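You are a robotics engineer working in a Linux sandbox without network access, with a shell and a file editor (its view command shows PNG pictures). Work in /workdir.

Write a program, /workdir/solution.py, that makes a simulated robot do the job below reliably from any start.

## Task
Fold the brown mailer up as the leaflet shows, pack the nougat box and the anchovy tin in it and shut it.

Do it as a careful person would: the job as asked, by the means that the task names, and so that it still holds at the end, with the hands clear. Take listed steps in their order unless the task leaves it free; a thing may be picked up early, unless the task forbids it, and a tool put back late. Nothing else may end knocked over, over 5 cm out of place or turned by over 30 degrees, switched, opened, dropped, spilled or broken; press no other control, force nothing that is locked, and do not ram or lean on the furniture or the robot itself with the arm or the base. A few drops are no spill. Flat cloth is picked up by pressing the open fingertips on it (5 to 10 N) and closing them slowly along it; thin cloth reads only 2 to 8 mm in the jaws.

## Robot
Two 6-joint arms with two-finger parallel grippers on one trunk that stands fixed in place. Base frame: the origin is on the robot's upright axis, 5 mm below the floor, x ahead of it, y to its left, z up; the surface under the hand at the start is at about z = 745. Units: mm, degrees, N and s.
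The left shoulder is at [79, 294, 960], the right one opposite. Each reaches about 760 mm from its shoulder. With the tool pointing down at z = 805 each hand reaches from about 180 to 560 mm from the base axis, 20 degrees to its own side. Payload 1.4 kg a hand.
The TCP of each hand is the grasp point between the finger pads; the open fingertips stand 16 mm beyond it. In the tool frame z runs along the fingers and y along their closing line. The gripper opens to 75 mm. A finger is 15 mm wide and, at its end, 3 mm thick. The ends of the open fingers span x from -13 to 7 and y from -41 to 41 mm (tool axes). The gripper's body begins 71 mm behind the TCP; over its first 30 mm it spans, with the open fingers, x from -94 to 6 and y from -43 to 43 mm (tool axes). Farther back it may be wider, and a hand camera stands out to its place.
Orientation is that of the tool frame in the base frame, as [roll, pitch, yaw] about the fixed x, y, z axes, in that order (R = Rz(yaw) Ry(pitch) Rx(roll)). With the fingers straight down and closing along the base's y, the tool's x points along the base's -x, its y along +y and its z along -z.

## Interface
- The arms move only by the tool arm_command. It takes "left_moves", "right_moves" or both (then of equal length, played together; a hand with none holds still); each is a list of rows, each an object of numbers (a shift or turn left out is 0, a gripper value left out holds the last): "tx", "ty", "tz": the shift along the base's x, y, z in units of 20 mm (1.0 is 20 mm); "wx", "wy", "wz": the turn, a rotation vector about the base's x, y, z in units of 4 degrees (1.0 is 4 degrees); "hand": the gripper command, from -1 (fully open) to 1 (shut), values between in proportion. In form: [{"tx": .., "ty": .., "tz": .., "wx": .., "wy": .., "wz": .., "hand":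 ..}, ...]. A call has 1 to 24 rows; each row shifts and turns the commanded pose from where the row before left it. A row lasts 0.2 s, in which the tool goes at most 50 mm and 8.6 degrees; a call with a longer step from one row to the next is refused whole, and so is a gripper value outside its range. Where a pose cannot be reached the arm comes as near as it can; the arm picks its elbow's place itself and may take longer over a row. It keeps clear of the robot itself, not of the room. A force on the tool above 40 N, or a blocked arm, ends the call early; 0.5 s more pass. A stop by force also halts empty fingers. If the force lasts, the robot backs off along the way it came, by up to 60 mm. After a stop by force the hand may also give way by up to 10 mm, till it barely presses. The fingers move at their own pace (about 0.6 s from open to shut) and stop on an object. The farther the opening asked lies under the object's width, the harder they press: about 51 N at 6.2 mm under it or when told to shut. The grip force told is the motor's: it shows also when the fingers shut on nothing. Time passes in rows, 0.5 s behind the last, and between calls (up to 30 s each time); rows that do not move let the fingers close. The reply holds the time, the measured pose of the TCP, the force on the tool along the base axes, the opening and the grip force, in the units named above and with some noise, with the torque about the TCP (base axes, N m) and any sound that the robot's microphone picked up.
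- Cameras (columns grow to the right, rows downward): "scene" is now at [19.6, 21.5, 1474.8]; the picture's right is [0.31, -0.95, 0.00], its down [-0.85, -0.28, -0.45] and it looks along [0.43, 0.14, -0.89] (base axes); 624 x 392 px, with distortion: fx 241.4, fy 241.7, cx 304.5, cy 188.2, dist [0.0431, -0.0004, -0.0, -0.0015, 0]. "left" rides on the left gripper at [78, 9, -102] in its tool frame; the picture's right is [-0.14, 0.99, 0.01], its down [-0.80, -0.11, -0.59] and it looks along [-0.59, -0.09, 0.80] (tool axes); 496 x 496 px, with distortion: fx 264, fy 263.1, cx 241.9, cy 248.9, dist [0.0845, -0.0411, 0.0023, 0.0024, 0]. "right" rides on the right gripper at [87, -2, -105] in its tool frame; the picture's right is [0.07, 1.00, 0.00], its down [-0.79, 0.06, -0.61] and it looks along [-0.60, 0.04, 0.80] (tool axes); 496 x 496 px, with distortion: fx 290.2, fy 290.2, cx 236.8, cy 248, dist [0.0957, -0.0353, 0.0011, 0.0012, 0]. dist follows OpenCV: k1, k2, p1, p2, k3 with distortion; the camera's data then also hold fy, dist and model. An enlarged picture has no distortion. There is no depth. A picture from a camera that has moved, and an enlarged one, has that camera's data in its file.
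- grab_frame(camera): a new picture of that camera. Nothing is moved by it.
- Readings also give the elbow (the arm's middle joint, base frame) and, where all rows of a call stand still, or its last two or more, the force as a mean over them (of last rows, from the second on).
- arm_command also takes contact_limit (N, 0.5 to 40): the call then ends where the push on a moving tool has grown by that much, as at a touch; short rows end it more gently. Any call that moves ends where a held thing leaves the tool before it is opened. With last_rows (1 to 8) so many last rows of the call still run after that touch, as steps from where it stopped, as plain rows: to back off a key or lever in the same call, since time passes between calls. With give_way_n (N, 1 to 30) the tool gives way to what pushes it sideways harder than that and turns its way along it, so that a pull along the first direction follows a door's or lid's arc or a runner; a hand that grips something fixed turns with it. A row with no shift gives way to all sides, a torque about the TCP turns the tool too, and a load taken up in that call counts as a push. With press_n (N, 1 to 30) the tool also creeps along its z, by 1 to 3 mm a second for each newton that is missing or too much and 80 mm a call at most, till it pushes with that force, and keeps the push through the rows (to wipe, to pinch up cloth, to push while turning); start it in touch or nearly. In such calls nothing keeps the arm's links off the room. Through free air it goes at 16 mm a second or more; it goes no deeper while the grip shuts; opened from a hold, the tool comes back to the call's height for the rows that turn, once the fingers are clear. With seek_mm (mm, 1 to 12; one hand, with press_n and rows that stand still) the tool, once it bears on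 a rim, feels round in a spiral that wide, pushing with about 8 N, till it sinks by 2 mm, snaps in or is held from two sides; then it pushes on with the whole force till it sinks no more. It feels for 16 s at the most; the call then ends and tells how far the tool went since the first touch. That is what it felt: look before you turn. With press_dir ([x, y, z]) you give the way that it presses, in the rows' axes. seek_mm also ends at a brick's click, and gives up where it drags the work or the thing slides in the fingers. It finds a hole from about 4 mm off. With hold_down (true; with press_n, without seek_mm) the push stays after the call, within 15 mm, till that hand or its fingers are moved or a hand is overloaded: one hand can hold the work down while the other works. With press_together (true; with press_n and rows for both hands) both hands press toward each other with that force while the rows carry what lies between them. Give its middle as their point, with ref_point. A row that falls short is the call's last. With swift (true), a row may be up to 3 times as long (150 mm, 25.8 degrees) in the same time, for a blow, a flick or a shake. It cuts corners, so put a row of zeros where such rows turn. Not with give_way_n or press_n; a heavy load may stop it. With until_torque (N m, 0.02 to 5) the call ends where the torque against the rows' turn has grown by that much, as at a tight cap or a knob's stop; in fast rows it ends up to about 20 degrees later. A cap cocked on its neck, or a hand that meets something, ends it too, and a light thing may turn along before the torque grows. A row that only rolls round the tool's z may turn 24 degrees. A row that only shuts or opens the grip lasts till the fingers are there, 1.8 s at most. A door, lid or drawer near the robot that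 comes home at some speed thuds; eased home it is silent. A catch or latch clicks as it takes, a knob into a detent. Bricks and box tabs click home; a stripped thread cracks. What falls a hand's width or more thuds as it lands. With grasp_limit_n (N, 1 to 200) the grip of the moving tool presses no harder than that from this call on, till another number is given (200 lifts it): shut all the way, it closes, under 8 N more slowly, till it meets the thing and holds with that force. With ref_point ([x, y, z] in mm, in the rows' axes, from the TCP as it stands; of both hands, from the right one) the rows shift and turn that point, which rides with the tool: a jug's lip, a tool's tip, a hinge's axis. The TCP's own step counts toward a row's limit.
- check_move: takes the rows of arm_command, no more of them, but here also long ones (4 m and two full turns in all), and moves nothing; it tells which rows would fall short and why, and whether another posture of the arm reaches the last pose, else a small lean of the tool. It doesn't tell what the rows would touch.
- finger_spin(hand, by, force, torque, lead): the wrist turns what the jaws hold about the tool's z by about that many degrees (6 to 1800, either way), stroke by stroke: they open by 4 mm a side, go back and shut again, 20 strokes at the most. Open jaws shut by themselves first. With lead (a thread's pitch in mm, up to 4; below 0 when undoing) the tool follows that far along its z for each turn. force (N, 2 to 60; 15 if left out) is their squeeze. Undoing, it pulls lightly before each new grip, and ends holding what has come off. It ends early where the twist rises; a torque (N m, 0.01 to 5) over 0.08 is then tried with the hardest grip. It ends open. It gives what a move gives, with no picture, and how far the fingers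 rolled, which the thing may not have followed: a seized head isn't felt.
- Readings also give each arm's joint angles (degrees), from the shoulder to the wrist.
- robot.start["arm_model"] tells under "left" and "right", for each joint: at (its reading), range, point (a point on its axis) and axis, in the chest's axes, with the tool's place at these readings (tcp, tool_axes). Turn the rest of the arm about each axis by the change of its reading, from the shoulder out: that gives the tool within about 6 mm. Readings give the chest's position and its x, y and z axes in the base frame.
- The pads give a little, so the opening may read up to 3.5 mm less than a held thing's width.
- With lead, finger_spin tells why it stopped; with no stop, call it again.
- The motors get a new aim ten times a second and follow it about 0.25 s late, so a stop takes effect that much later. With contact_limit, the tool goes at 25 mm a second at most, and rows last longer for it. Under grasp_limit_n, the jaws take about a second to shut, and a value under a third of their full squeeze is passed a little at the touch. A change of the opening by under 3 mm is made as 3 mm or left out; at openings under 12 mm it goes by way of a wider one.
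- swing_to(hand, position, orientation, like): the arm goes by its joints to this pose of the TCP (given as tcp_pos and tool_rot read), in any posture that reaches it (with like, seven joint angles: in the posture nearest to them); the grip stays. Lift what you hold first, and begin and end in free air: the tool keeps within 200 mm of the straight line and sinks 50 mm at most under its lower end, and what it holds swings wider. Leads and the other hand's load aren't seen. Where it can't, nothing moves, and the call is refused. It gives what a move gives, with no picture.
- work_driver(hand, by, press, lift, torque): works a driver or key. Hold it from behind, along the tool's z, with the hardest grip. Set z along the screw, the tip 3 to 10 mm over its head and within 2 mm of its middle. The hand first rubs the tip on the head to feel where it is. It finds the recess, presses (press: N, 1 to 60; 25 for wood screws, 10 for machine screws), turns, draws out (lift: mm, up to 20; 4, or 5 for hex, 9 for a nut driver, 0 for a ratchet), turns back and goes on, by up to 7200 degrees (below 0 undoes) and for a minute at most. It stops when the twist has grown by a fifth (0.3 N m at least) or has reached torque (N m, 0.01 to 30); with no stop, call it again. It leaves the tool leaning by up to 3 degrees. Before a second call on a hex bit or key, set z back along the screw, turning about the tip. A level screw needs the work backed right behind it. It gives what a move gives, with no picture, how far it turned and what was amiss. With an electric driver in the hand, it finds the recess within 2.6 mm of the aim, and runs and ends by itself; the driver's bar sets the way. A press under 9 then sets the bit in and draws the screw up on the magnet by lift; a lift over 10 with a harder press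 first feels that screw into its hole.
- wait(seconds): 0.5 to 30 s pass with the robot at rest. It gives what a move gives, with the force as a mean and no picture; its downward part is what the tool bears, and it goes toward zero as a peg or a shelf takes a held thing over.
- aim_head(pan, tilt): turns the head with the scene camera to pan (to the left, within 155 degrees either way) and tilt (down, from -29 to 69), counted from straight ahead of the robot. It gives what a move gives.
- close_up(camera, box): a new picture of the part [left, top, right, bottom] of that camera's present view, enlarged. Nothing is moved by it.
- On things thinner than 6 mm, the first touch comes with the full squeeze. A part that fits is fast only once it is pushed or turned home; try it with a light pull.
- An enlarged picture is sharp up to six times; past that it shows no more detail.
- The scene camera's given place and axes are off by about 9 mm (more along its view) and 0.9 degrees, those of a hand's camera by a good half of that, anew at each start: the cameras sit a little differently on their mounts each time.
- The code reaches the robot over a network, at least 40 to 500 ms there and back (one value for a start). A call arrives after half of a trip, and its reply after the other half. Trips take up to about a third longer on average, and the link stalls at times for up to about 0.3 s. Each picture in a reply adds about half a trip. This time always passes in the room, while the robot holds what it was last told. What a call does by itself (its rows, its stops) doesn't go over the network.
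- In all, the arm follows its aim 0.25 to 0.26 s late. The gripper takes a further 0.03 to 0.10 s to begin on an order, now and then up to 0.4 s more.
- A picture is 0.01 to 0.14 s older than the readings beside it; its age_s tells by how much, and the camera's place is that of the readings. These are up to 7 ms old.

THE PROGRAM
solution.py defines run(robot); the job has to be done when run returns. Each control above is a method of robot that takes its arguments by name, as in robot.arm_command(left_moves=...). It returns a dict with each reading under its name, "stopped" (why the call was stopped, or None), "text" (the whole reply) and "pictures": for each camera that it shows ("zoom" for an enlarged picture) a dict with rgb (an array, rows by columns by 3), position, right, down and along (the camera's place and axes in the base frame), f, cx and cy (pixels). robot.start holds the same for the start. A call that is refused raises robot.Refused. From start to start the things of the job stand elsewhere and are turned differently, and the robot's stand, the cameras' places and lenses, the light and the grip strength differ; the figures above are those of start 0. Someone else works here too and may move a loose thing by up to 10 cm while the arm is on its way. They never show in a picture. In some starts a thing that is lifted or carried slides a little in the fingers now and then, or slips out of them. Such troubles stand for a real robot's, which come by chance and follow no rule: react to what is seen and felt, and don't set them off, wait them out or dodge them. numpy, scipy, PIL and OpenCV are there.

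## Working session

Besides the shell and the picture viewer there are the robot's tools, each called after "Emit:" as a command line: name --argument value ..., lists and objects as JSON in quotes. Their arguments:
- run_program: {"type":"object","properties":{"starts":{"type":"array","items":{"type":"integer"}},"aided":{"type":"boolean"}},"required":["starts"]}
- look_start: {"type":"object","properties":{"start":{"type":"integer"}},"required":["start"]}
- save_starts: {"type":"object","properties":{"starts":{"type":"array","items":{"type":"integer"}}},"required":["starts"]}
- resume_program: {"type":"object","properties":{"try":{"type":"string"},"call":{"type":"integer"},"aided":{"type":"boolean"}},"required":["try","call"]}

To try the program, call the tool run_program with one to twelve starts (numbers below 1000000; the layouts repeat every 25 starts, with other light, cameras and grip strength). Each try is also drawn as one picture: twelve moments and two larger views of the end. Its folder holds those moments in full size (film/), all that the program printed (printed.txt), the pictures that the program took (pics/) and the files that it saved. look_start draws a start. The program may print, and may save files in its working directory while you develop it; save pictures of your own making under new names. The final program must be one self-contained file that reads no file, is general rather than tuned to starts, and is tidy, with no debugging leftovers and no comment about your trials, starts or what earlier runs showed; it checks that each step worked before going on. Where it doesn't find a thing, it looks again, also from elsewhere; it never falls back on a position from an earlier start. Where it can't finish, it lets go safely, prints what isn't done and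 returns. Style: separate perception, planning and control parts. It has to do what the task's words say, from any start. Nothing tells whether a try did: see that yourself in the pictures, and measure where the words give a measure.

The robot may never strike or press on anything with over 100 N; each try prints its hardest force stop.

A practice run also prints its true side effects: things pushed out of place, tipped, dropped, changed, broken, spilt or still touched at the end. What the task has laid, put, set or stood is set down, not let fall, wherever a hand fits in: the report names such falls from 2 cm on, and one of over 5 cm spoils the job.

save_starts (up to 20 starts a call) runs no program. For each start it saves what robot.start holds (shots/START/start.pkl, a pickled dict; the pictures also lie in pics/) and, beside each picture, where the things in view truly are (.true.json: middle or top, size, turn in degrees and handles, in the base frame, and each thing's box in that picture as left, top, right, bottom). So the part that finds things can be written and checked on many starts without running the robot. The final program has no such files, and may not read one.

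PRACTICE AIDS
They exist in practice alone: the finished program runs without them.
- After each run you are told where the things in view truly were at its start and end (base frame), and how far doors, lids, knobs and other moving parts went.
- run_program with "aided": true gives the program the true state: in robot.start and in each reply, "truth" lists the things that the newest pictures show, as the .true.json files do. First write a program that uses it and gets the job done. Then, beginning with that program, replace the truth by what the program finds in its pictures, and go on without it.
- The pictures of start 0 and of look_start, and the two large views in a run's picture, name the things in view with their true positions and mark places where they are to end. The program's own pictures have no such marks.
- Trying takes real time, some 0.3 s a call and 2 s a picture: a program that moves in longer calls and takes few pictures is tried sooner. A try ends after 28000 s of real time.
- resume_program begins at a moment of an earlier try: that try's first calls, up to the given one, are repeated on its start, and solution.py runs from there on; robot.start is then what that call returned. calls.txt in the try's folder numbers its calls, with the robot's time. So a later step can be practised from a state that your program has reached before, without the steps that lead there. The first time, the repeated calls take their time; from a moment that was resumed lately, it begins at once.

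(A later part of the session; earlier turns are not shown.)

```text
truly, at the end (base frame, mm): anchovy tin middle [411.0, 9.0, 765.0], turned -1.0 degrees; brown mailer left front ear middle [316.0, -19.0, 765.0], turned to 89.5 degrees (shut 90.0, open 0.0); brown mailer left wall top middle [317.0, 12.0, 797.0], turned to 92.7 degrees (shut 90.0, open 0.0); brown mailer front wall middle [406.0, -44.0, 766.0], turned to 89.4 degrees (shut 90.0, open 0.0); brown mailer tuck flap middle [406.0, -41.0, 765.0], turned to 88.1 degrees (shut 90.0, open 0.0); brown mailer left lid wing middle [325.0, 13.0, 772.0], turned to 89.9 degrees (shut 90.0, open 0.0); brown mailer left outer wall middle [313.0, 12.0, 767.0], turned to 89.6 degrees (shut 90.0, open 0.0); brown mailer left inner wall middle [321.0, 12.0, 767.0], turned to 86.6 degrees (shut 90.0, open 0.0); brown mailer lid middle [407.0, 10.0, 795.0], turned to 91.5 degrees (shut 90.0, open 0.0); mailer leaflet middle [501.0, -462.0, 867.0], turned -118.0 degrees; brown mailer right front ear middle [496.0, -23.0, 765.0], turned to 89.5 degrees (shut 90.0, open 0.0); brown mailer right wall top middle [497.0, 8.0, 797.0], turned to 90.7 degrees (shut 90.0, open 0.0); brown mailer back wall middle [408.0, 63.0, 767.0], turned to 91.0 degrees (shut 90.0, open 0.0); steel barrel middle [381.0, 660.0, 782.0], turned -66.0 degrees; brown mailer right lid wing middle [489.0, 9.0, 772.0], turned to 89.9 degrees (shut 90.0, open 0.0); brown mailer right inner wall middle [493.0, 8.0, 767.0], turned to 88.7 degrees (shut 90.0, open 0.0)
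truly, parts that move: brown mailer right front ear turns from 90 (shut) to 0 (open) degrees: -0 at the start, -72.1 to 148.1 on the way, 89.5 at the end; brown mailer right wall top turns from 90 (shut) to 0 (open) degrees: -0 at the start, -0.1 to 94.1 on the way, 90.7 at the end; brown mailer right outer wall turns from 90 (shut) to 0 (open) degrees: -0 at the start, -0 to 90.4 on the way, 89.5 at the end; brown mailer right inner wall turns from 90 (shut) to 0 (open) degrees: 0 at the start, 0 to 107.2 on the way, 88.7 at the end; brown mailer front wall turns from 90 (shut) to 0 (open) degrees: 0 at the start, 0 to 159.1 on the way, 89.4 at the end; brown mailer right back ear turns from 90 (shut) to 0 (open) degrees: -0 at the start, -72.8 to 146.2 on the way, 89.5 at the end; brown mailer back wall turns from 90 (shut) to 0 (open) degrees: -0 at the start, -0 to 159.4 on the way, 91 at the end; brown mailer left front ear turns from 90 (shut) to 0 (open) degrees: -0 at the start, -72.1 to 145.4 on the way, 89.5 at the end
The mailer is folded, packed and shut.

start 4919: the program ran to its end; ended at 1710 s after 819 calls; force stops 2, the hardest at 40 N; side effects: none; picture: runs/082_start4919/film.png
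truly, at the start (base frame, mm): brown mailer middle [410.0, -26.0, 736.0], turned -75.0 degrees; nougat box middle [436.0, 301.0, 743.0], turned -85.0 degrees; brown mailer inside top [413.0, -25.0, 737.0], turned -75.0 degrees; anchovy tin middle [386.0, -321.0, 744.0], turned -35.0 degrees; brown mailer left inner wall middle [359.0, 158.0, 736.0], turned to 0.0 degrees (shut 90.0, open 0.0); brown mailer left wall top middle [368.0, 126.0, 736.0], turned to 0.0 degrees (shut 90.0, open 0.0); brown mailer right front ear middle [360.0, -158.0, 736.0], turned to -0.0 degrees (shut 90.0, open 0.0); brown mailer left outer wall middle [377.0, 93.0, 736.0], turned to -0.0 degrees (shut 90.0, open 0.0); brown mailer right outer wall middle [442.0, -146.0, 736.0], turned to -0.0 degrees (shut 90.0, open 0.0); brown mailer right wall top middle [451.0, -178.0, 736.0], turned to -0.0 degrees (shut 90.0, open 0.0); brown mailer left back ear middle [459.0, 105.0, 736.0], turned to 0.0 degrees (shut 90.0, open 0.0); brown mailer left front ear middle [299.0, 61.0, 736.0], turned to -0.0 degrees (shut 90.0, open 0.0); brown mailer right inner wall middle [460.0, -210.0, 736.0], turned to 0.0 degrees (shut 90.0, open 0.0); brown mailer front wall middle [328.0, -49.0, 736.0], turned to 0.0 degrees (shut 90.0, open 0.0); brown mailer right back ear middle [520.0, -114.0, 736.0], turned to -0.0 degrees (shut 90.0, open 0.0); brown mailer left lid wing middle [544.0, 119.0, 736.0], turned to 0.0 degrees (shut 90.0, open 0.0)
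truly, at the end (base frame, mm): brown mailer middle [411.0, 45.0, 736.0], turned -83.0 degrees; nougat box middle [588.0, 429.0, 743.0], turned 91.0 degrees; brown mailer inside top [415.0, 46.0, 737.0], turned -83.0 degrees; anchovy tin middle [398.0, -424.0, 744.0], turned -29.0 degrees; brown mailer right inner wall middle [429.0, -102.0, 774.0], turned to 1.9 degrees (shut 90.0, open 0.0); brown mailer right wall top middle [430.0, -107.0, 741.0], turned to 95.6 degrees (shut 90.0, open 0.0); brown mailer right front ear middle [393.0, -49.0, 764.0], turned to 86.2 degrees (shut 90.0, open 0.0); brown mailer right outer wall middle [426.0, -78.0, 737.0], turned to 1.7 degrees (shut 90.0, open 0.0); brown mailer right lid wing middle [511.0, -48.0, 837.0], turned to 0.0 degrees (shut 90.0, open 0.0); brown mailer right back ear middle [452.0, -42.0, 765.0], turned to 86.6 degrees (shut 90.0, open 0.0); brown mailer front wall middle [359.0, 39.0, 766.0], turned to 92.5 degrees (shut 90.0, open 0.0); mailer leaflet middle [593.0, -426.0, 867.0], turned -108.0 degrees; brown mailer lid middle [499.0, 56.0, 837.0], turned to -39.5 degrees (shut 90.0, open 0.0); brown mailer back wall middle [465.0, 52.0, 766.0], turned to 89.7 degrees (shut 90.0, open 0.0); brown mailer tuck flap middle [550.0, 62.0, 897.0], turned to -2.8 degrees (shut 90.0, open 0.0); steel barrel middle [311.0, 654.0, 779.0], turned -138.0 degrees
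truly, parts that move: brown mailer left inner wall turns from 90 (shut) to 0 (open) degrees: 0 at the start, 0 to 0 on the way, -0 at the end; brown mailer left wall top turns from 90 (shut) to 0 (open) degrees: 0 at the start, 0 to 0 on the way, 0 at the end; brown mailer right front ear turns from 90 (shut) to 0 (open) degrees: -0 at the start, -75.4 to 145 on the way, 86.2 at the end; brown mailer left outer wall turns from 90 (shut) to 0 (open) degrees: -0 at the start, -0 to 2.6 on the way, 0 at the end; brown mailer right outer wall turns from 90 (shut) to 0 (open) degrees: -0 at the start, -10.5 to 91 on the way, 1.7 at the end; brown mailer right wall top turns from 90 (shut) to 0 (open) degrees: -0 at the start, -0.6 to 159.6 on the way, 95.6 at the end; brown mailer left back ear turns from 90 (shut) to 0 (open) degrees: 0 at the start, -70.1 to 147.8 on the way, 85.4 at the end; brown mailer left front ear turns from 90 (shut) to 0 (open) degrees: -0 at the start, -75.4 to 149.6 on the way, 83 at the end
Stopped: it did not take. Not done: roll in the right side; roll in the left side; fold the lid's wings; fold the tuck flap; pack the nougat box; pack the anchovy tin; shut the lid.

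start 5022: the program ran to its end; ended at 1596 s after 763 calls; force stops 0; side effects: none; picture: runs/082_start5022/film.png
truly, at the start (base frame, mm): brown mailer middle [469.0, 74.0, 739.0], turned -76.0 degrees; nougat box middle [436.0, -301.0, 746.0], turned -117.0 degrees; brown mailer inside top [472.0, 75.0, 740.0], turned -76.0 degrees; anchovy tin middle [401.0, 414.0, 748.0], turned 98.0 degrees; brown mailer left front ear middle [361.0, 165.0, 739.0], turned to -0.0 degrees (shut 90.0, open 0.0); brown mailer left inner wall middle [424.0, 260.0, 739.0], turned to 0.0 degrees (shut 90.0, open 0.0); brown mailer left wall top middle [431.0, 228.0, 739.0], turned to 0.0 degrees (shut 90.0, open 0.0); brown mailer left outer wall middle [439.0, 195.0, 739.0], turned to -0.0 degrees (shut 90.0, open 0.0); brown mailer front wall middle [387.0, 54.0, 739.0], turned to 0.0 degrees (shut 90.0, open 0.0); brown mailer left back ear middle [523.0, 204.0, 739.0], turned to 0.0 degrees (shut 90.0, open 0.0); brown mailer back wall middle [551.0, 94.0, 739.0], turned to -0.0 degrees (shut 90.0, open 0.0); brown mailer left lid wing middle [607.0, 215.0, 739.0], turned to 0.0 degrees (shut 90.0, open 0.0); brown mailer right front ear middle [414.0, -56.0, 739.0], turned to -0.0 degrees (shut 90.0, open 0.0); brown mailer right outer wall middle [498.0, -46.0, 739.0], turned to -0.0 degrees (shut 90.0, open 0.0); brown mailer lid middle [631.0, 114.0, 739.0], turned to -0.0 degrees (shut 90.0, open 0.0); brown mailer right back ear middle [576.0, -17.0, 739.0], turned to -0.0 degrees (shut 90.0, open 0.0)
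truly, at the end (base frame, mm): anchovy tin middle [413.0, 8.0, 768.0], turned -180.0 degrees; brown mailer left wall top middle [323.0, 8.0, 800.0], turned to 92.7 degrees (shut 90.0, open 0.0); brown mailer front wall middle [413.0, -46.0, 769.0], turned to 89.3 degrees (shut 90.0, open 0.0); brown mailer tuck flap middle [413.0, -43.0, 768.0], turned to 88.2 degrees (shut 90.0, open 0.0); brown mailer left lid wing middle [333.0, 9.0, 775.0], turned to 95.1 degrees (shut 90.0, open 0.0); brown mailer left outer wall middle [319.0, 8.0, 770.0], turned to 89.6 degrees (shut 90.0, open 0.0); brown mailer left inner wall middle [326.0, 8.0, 770.0], turned to 86.6 degrees (shut 90.0, open 0.0); brown mailer lid middle [413.0, 9.0, 798.0], turned to 91.4 degrees (shut 90.0, open 0.0); brown mailer right front ear middle [503.0, -21.0, 768.0], turned to 89.5 degrees (shut 90.0, open 0.0); brown mailer right wall top middle [503.0, 9.0, 800.0], turned to 91.7 degrees (shut 90.0, open 0.0); brown mailer back wall middle [412.0, 62.0, 770.0], turned to 91.1 degrees (shut 90.0, open 0.0); brown mailer right lid wing middle [494.0, 10.0, 775.0], turned to 93.1 degrees (shut 90.0, open 0.0); brown mailer right inner wall middle [499.0, 9.0, 770.0], turned to 87.6 degrees (shut 90.0, open 0.0); brown mailer right outer wall middle [506.0, 9.0, 770.0], turned to 89.6 degrees (shut 90.0, open 0.0)
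truly, parts that move: brown mailer left front ear turns from 90 (shut) to 0 (open) degrees: -0 at the start, -77.7 to 150.3 on the way, 89.5 at the end; brown mailer left inner wall turns from 90 (shut) to 0 (open) degrees: 0 at the start, -1.5 to 106.4 on the way, 86.6 at the end; brown mailer left wall top turns from 90 (shut) to 0 (open) degrees: 0 at the start, -0.8 to 99.7 on the way, 92.7 at the end; brown mailer left outer wall turns from 90 (shut) to 0 (open) degrees: -0 at the start, -0 to 91.1 on the way, 89.6 at the end; brown mailer front wall turns from 90 (shut) to 0 (open) degrees: 0 at the start, 0 to 160.8 on the way, 89.3 at the end; brown mailer left back ear turns from 90 (shut) to 0 (open) degrees: 0 at the start, -75.5 to 147.1 on the way, 89.5 at the end; brown mailer back wall turns from 90 (shut) to 0 (open) degrees: -0 at the start, -0 to 160.2 on the way, 91.1 at the end; brown mailer left lid wing turns from 90 (shut) to 0 (open) degrees: 0 at the start, 0 to 164.9 on the way, 95.1 at the end
The mailer is folded, packed and shut.

start 5123: the program ran to its end; ended at 1185 s after 620 calls; force stops 0; side effects: none; picture: runs/082_start5123/film.png
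truly, at the start (base frame, mm): brown mailer middle [443.0, 118.0, 746.0], turned -94.0 degrees; nougat box middle [523.0, 442.0, 753.0], turned 141.0 degrees; brown mailer inside top [447.0, 118.0, 747.0], turned -94.0 degrees; anchovy tin middle [383.0, -288.0, 755.0], turned 159.0 degrees; brown mailer left front ear middle [367.0, 237.0, 746.0], turned to -0.0 degrees (shut 90.0, open 0.0); brown mailer front wall middle [359.0, 124.0, 746.0], turned to 0.0 degrees (shut 90.0, open 0.0); brown mailer left outer wall middle [451.0, 242.0, 746.0], turned to -0.0 degrees (shut 90.0, open 0.0); brown mailer left wall top middle [453.0, 276.0, 746.0], turned to 0.0 degrees (shut 90.0, open 0.0); brown mailer left inner wall middle [455.0, 309.0, 746.0], turned to 0.0 degrees (shut 90.0, open 0.0); brown mailer left back ear middle [533.0, 227.0, 746.0], turned to 0.0 degrees (shut 90.0, open 0.0); brown mailer right front ear middle [353.0, 10.0, 746.0], turned to -0.0 degrees (shut 90.0, open 0.0); brown mailer back wall middle [528.0, 113.0, 746.0], turned to -0.0 degrees (shut 90.0, open 0.0); brown mailer right outer wall middle [436.0, -5.0, 746.0], turned to -0.0 degrees (shut 90.0, open 0.0); brown mailer right wall top middle [434.0, -39.0, 746.0], turned to -0.0 degrees (shut 90.0, open 0.0); brown mailer left lid wing middle [617.0, 212.0, 746.0], turned to 0.0 degrees (shut 90.0, open 0.0); brown mailer right back ear middle [519.0, 0.0, 746.0], turned to -0.0 degrees (shut 90.0, open 0.0)
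truly, at the end (base frame, mm): brown mailer middle [405.0, 7.0, 746.0], turned 1.0 degrees; nougat box middle [408.0, 7.0, 756.0], turned -179.0 degrees; brown mailer left wall top middle [315.0, 5.0, 807.0], turned to 92.8 degrees (shut 90.0, open 0.0); brown mailer front wall middle [406.0, -47.0, 776.0], turned to 89.1 degrees (shut 90.0, open 0.0); brown mailer tuck flap middle [406.0, -44.0, 775.0], turned to 88.3 degrees (shut 90.0, open 0.0); brown mailer left lid wing middle [324.0, 7.0, 782.0], turned to 93.1 degrees (shut 90.0, open 0.0); brown mailer left outer wall middle [311.0, 5.0, 777.0], turned to 89.6 degrees (shut 90.0, open 0.0); brown mailer left inner wall middle [318.0, 6.0, 777.0], turned to 86.5 degrees (shut 90.0, open 0.0); brown mailer lid middle [405.0, 7.0, 805.0], turned to 91.3 degrees (shut 90.0, open 0.0); brown mailer right front ear middle [495.0, -22.0, 775.0], turned to 89.5 degrees (shut 90.0, open 0.0); brown mailer right wall top middle [495.0, 9.0, 807.0], turned to 92.3 degrees (shut 90.0, open 0.0); brown mailer back wall middle [404.0, 60.0, 777.0], turned to 91.2 degrees (shut 90.0, open 0.0); brown mailer right lid wing middle [487.0, 10.0, 782.0], turned to 90.0 degrees (shut 90.0, open 0.0); brown mailer right inner wall middle [491.0, 9.0, 777.0], turned to 87.0 degrees (shut 90.0, open 0.0); brown mailer right outer wall middle [498.0, 9.0, 777.0], turned to 89.6 degrees (shut 90.0, open 0.0); mailer leaflet middle [699.0, -292.0, 877.0], turned -104.0 degrees
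truly, parts that move: brown mailer left front ear turns from 90 (shut) to 0 (open) degrees: -0 at the start, -77.7 to 146.5 on the way, 89.5 at the end; brown mailer front wall turns from 90 (shut) to 0 (open) degrees: 0 at the start, 0 to 160.9 on the way, 89.1 at the end; brown mailer left outer wall turns from 90 (shut) to 0 (open) degrees: -0 at the start, -0.1 to 90.4 on the way, 89.6 at the end; brown mailer left wall top turns from 90 (shut) to 0 (open) degrees: 0 at the start, -0.7 to 99.7 on the way, 92.8 at the end; brown mailer left inner wall turns from 90 (shut) to 0 (open) degrees: 0 at the start, -0.8 to 104.9 on the way, 86.5 at the end; brown mailer left back ear turns from 90 (shut) to 0 (open) degrees: 0 at the start, -76.3 to 147.3 on the way, 89.5 at the end; brown mailer right front ear turns from 90 (shut) to 0 (open) degrees: -0 at the start, -77.7 to 152.1 on the way, 89.5 at the end; brown mailer back wall turns from 90 (shut) to 0 (open) degrees: -0 at the start, -0 to 160.5 on the way, 91.2 at the end
The mailer is folded, packed and shut.
```

```bash
cd /workdir; ls runs | tail -15; ls runs/082_start4204; wc -l src/*.py solution.py; cat runs/082_start4204/printed.txt runs/082_start4713/printed.txt runs/082_start4919/printed.txt runs/082_start5022/printed.txt
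```

```text
081_start3521
081_start84
081_start99
082_start4001
082_start4103
082_start4204
082_start4307
082_start4408
082_start4510
082_start4612
082_start4713
082_start4816
082_start4919
082_start5022
082_start5123
calls.txt
film
film.png
pics
printed.txt
solution.py
   311 src/a_geometry.py
   513 src/b_perception.py
   286 src/c_planning.py
   174 src/d_control.py
   428 src/e_hands.py
   320 src/f_job.py
  1996 solution.py
  4028 total
Stopped: it did not take. Not done: shut the lid.
Stopped: a move was cut short: out of reach. Not done: pack the nougat box; pack the anchovy tin; shut the lid.
Stopped: it did not take. Not done: roll in the right side; roll in the left side; fold the lid's wings; fold the tuck flap; pack the nougat box; pack the anchovy tin; shut the lid.
The mailer is folded, packed and shut.
```

```bash
cd /workdir; cat src/f_job.py
```

```text
# ======================================================================================
# The job
# ======================================================================================

class Job:
    """Takes the steps in the leaflet's order, and looks after each operation whether it has worked."""

    def __init__(self, robot):
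        self.body = Body(robot)
        self.eyes, self.hands = Eyes(self.body), Hands(self.body)
        self.mailer = self.table = self.stations = None
        self.packets = {}
        self.locked = set(CREASES)  # the creases that cannot have changed

    @property
    def models(self):
        return [arm.model for arm in self.body.arms.values()]

    def steps(self):
        return [("find the mailer and calibrate the arms on it", self.get_bearings),
                ("make room for the work", self.make_room),
                ("lay the blank straight", self.lay_straight),
                ("raise the front wall", self.raise_front_wall),
                ("raise the back wall", self.raise_back_wall),
                ("fold in the ears", self.fold_ears),
                ("roll in the right side", lambda: self.roll_in("right")),
                ("roll in the left side", lambda: self.roll_in("left")),
                ("fold the lid's wings", self.fold_wings),
                ("fold the tuck flap", self.fold_tuck),
                ("pack the nougat box", lambda: self.pack("nougat box")),
                ("pack the anchovy tin", lambda: self.pack("anchovy tin")),
                ("shut the lid", self.shut)]

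    def achieve(self, done, operation, tries=3, at=None, mishap=None):
        """Repeats an operation, at a station if it needs one, till its result is seen."""
        reason = "it did not take"
        for _ in range(tries):
            if done():
                return
            if at:
                self.move_to(at)
            try:
                operation()
                self.hands.rest()
            except Trouble as trouble:
                reason = str(trouble)
                self.hands.trace(f"TROUBLE {str(trouble)[:90]}\n")
                self.hands.in_turn(self.hands.withdraw)
            self.look(mishap)
        if not done():
            raise Trouble(reason)

    # --- Looking

    def look(self, mishap=None):
        """Finds the mailer's state, starting from what is expected, from what was before and from a likely mishap."""
        before, expected = self.mailer, self.hands.mailer
        guesses = [expected, before] + ([before.folded(mishap)] if mishap else [])
        moved = [name for name in CREASES if abs(expected.angles[name] - before.angles[name]) > 8 and name not in self.locked]

        def find(margin):
            picture = CardPicture(self.eyes.zoom(np.vstack(before.outlines() + expected.outlines()), margin), expected, self.table)
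            seen, support = track(picture, guesses, moved, self.locked)
            self.seen(seen, support, picture)
            return seen if support > 0.7 else None

        self.mailer = self.hands.mailer = find(25) or self.search(lambda _: find(110), "mailer")

    def angle(self, *creases):
        return sum(self.mailer.angles[name] for name in creases)

    def stands_at(self, station, distance, turn):
        return np.linalg.norm(self.mailer.centre - station.centre) < distance and abs(wrap(self.mailer.yaw - station.yaw)) < turn

    def search(self, find, what):
        """Looks for something with the hands out of the way: straight ahead, and failing that with the head turned."""
        self.hands.stand_aside()
        found = find(self.eyes.whole())
        for pan, tilt in ((30, 55), (-25, 55), (5, 50)):
            if found is None:
                self.eyes.aim(pan, tilt)
                found = find(self.eyes.whole())
                self.eyes.aim()
                self.eyes.whole()
        if found is None:
            raise Trouble(f"the {what} is not to be seen")
        return found

    def spot(self, name, near):
        """The packet as a close view shows it near some place, or None."""
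        inside = np.all(abs((near.foot - self.mailer.centre) @ self.mailer.axes)[:2] < (85, 50)) and not self.mailer.spread
        foot = packed_place(self.mailer, name).foot if inside else near.foot
        return find_packet(self.eyes.zoom(near.rim, 50), name, foot, (260, 260), 1.5)

    def find_packet(self, name):
        def find(view):
            return next(filter(None, (self.spot(name, rough) for rough in packet_candidates(view, name, self.table))), None)

        self.packets[name] = self.search(find, name)

    def find_blank(self):
        def find(view):
            rough = find_blank(view)
            return rough and self.eyes.level_on(rough)

        self.mailer = self.hands.mailer = self.search(find, "mailer")

    # --- Getting ready

    def calibrate_arm(self, arm):
        """Fits an arm's model to its camera's pictures of the blank. Tells whether enough of them agree."""
        sightings = []
        for way in viewpoints(arm.hand, self.mailer):
            with suppress(Trouble):
                arm.move(replace(arm.aloft(way, self.mailer.centre[2] + 70), speed=40, by_joints=True))
            sightings.append(self.eyes.sighting(arm))
            if len(sightings) == 3:
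                arm.model, _ = calibrate(arm.model, sightings, self.mailer)
        self.hands.rest(arm)
        self.hands.stand_aside()
        for _ in range(2):
            arm.model, misfits = calibrate(arm.model, sightings, self.mailer)
        self.hands.trace(f"cal {arm.hand} {misfits} {arm.model.offsets} {arm.model.shift}\n")
        return np.sum(misfits < 3) >= 8

    def get_bearings(self):
        self.eyes.aim()
        self.hands.in_turn(lambda arm: self.body.swing(arm, vec(215, 400 * SIDE[arm.hand], 960)))
        self.find_blank()
        for arm in self.body.arms.values():
            for _ in range(3):
                blank = self.mailer
                calibrated = self.calibrate_arm(arm)
                self.look()
                if calibrated and self.stands_at(blank, 3, 1):
                    break
            else:
                raise Trouble(f"the {arm.hand} hand's pictures do not agree")
        shift = np.mean([model.shift for model in self.models], axis=0)
        for model in self.models:
            model.shift -= shift
        self.eyes.mount[:3] -= shift @ self.eyes.frame.R
        self.mailer.centre -= shift

    def make_room(self):
        """Maps the table, plans where the mailer is to stand and moves the packets out of its way."""
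        halves = [vec(490, y, self.mailer.centre[2]) + rectangle(620, 620) for y in (-300, 340)]
        self.table = Table([self.eyes.zoom(half) for half in halves], self.mailer)
        for name in WARES:
            self.find_packet(name)
        self.table.clear_of(self.packets.values())
        self.stations = Stations(self.table, self.mailer)
        self.hands.trace(f"stations {[s.centre[:2].tolist() for s in vars(self.stations).values()]}\n")
        room = workspace(self.table, self.mailer, self.stations)
        for name in WARES:
            self.achieve(lambda: self.table.lookup(room, self.packets[name].rim).min() > 5, lambda: self.park(name, room))

    def park(self, name, room):
        packet, others = self.packets[name], [other for other in self.packets.values() if other.name != name]
        for place in parking_places(self.table, room, packet, others):
            if self.choose_grasp(packet, place)[0] > min(5, self.choose_grasp(packet, packet)[0] - 3):
                return self.carry(name, place)
        raise Trouble(f"there is no place for the {name}")

    def drag_toward(self, goal):
        most = 60 / max(60, abs(wrap(goal.yaw - self.mailer.yaw)))
        for share in (1, 0.7, 0.4, 0.2):
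            stage = self.mailer.toward(goal, share * most)
            paths = drag_paths(self.models, self.table, self.mailer, stage)
            if paths:
                return self.hands.drag(paths, stage)
        raise Trouble("the blank is out of reach")

    def lay_straight(self):
        """Turns the blank, drag by drag, till its lid points to the left, where both hands reach its walls."""
        turning, walls = self.stations.turning, self.stations.walls

        def goal():
            if self.stands_at(walls, np.inf, 15):
                return walls
            return turning if self.stands_at(turning, 35, 360) else replace(turning, yaw=self.mailer.yaw)

        self.achieve(lambda: self.stands_at(walls, 15, 6), lambda: self.drag_toward(goal()), 14)

    # --- The goods

    def choose_grasp(self, start, end):
        return choose_grasp(self.models, self.table, start, end)

    def hover_over(self, name, place):
        """Brings a hand over a packet, which its camera then places exactly. Gives the grasp for it."""
        for _ in range(4):
            packet = self.packets[name]
            worth, grasp = self.choose_grasp(packet, place)
            if worth == -np.inf:
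                raise Trouble(f"the {name} is out of reach")
            arm = self.body.arms[grasp.hand]
            self.hands.stand_aside(self.body.arms[OTHER[grasp.hand]])
            arm.move(*self.hands.travel(arm, grasp.way(packet, 0, width=75).above(45), 200))
            seen = find_packet(self.eyes.from_hand(arm), name, packet.foot, (260, 260), 1.5)
            self.saw(packet, seen, grasp, worth)
            if seen is None:
                self.hands.rest()
                self.find_packet(name)
                continue
            self.packets[name] = seen
            if np.linalg.norm(seen.foot - packet.foot) < 15 and abs(wrap(seen.yaw - packet.yaw, 180)) < 8:
                return grasp
        raise Trouble(f"the {name} does not stay where it is seen")

    def carry(self, name, place):
        """Takes a packet to a place and sets it down. If the way is barred, it goes back where it was."""
        grasp = self.hover_over(name, place)
        arm, packet = self.body.arms[grasp.hand], self.packets[name]
        obstacles = np.vstack([*map(points_along, self.mailer.outlines()),
                               *(other.rim + WARES[other.name].size[2] * Z for other in self.packets.values() if other is not packet)])
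        lift, *onward = (arm.aloft(way, 0) for way in grasp.route(packet, place, obstacles))
        self.hands.pick(arm, grasp.way(packet, 0), lift)
        try:
            arm.move(*onward, Way(rows=2))
        except Trouble:
            arm.move(replace(lift, p=vec(*lift.p[:2], arm.here.p[2])))
            self.hands.put(arm, grasp.way(packet, 0))
            raise
        self.hands.note("carried", arm, 1)
        self.hands.put(arm, grasp.way(place, 1))
        self.hands.rest()
        self.hands.stand_aside()
        seen = self.spot(name, place)
        self.saw(place, seen)
        if seen is None:
            raise Trouble(f"the {name} is not where it was put")
        self.packets[name] = seen

    def pack(self, name):
        def packed():
            offset = abs((self.packets[name].foot - packed_place(self.mailer, name).foot) @ self.mailer.axes)
            return np.all(offset < (76 - WARES[name].size[0] / 2, 12, 1))

        self.achieve(packed, lambda: self.carry(name, packed_place(self.mailer, name)), 5, at=self.stations.packing)

    # --- The mailer

    def move_to(self, station):
        self.achieve(lambda: self.stands_at(station, 16, 6), lambda: self.hands.shift(self.stations.route(self.mailer, station)))

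    def raise_front_wall(self):
        hands = self.hands
        self.locked -= set(carried_by("front wall"))
        self.achieve(lambda: self.angle("front wall") > 14, lambda: hands.pry_up(hands.left, "front wall", 26, 35), 4)
        self.achieve(lambda: self.angle("front wall") > 80, hands.push_front_wall)

    def raise_back_wall(self):
        def operation():
            if not self.stands_at(self.stations.walls, 25, 9):
                hands.shift([self.stations.walls])
            elif self.angle("back wall", "lid", "tuck") < 15 and self.angle("back wall") < 35:
                hands.pry_up(hands.left, "tuck", 26)
            else:
                hands.raise_back_wall()

        hands = self.hands
        self.locked -= {name for name in carried_by("back wall") if "wing" not in name}
        self.achieve(lambda: self.angle("back wall") > 78, operation, 7)

    def fold_ears(self):
        def open_ears(side):
            return [end for end in ("front", "back") if self.angle(f"{side} {end} ear") < 72]

        for side in SIDE:
            self.achieve(lambda: not open_ears(side), lambda: self.hands.fold_ears(side, open_ears(side)), at=self.stations.sides)

    def roll_in(self, side):
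        def stands():
            return self.angle(f"{side} outer wall") > 80

        def holds():
            """A click may go unheard, so a side that stays up through repeated seating counts too."""
            return stands() and self.hands.presses >= (1 if self.hands.tabs_clicked else 4)

        def operation():
            if stands():
                self.hands.seat_tabs(side)
            elif self.angle("back wall") < 84.5:
                self.hands.draw_back_wall(self.hands.left)
            else:
                self.hands.roll_side(side)

        self.locked -= set(carried_by(f"{side} outer wall"))
        self.achieve(holds, operation, 9, at=self.stations.sides, mishap=on_side(side, HALF_ROLLED))
        if not self.hands.tabs_clicked:
            print(f"The {side} side stands, but its tabs were not heard to click.")
        self.mailer = self.hands.mailer = self.mailer.folded(on_side(side, ROLLED))
        self.locked |= set(on_side(side, ROLLED))

    def fold_wings(self):
        for side in SIDE:
            self.locked.remove(f"{side} lid wing")
            self.achieve(lambda: self.angle(f"{side} lid wing") > 86.5, lambda: self.hands.fold_wing(side), at=self.stations.sides)

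    def fold_tuck(self):
        self.achieve(lambda: self.angle("tuck") > 55, self.hands.fold_tuck, at=self.stations.packing)

    def shut(self):
        felt_home = [False]
        self.achieve(lambda: felt_home[-1] and self.angle("back wall", "lid") > 171, lambda: felt_home.append(self.hands.shut()),
                     mishap=AJAR)


def run(robot):
    job = Job(robot)
    steps = job.steps()
    for index, (_, step) in enumerate(steps):
        try:
            step()
        except Trouble as trouble:
            job.hands.in_turn(job.hands.withdraw)
            print(f"Stopped: {trouble}. Not done: {'; '.join(name for name, _ in steps[index:])}.")
            return
    print("The mailer is folded, packed and shut.")
```

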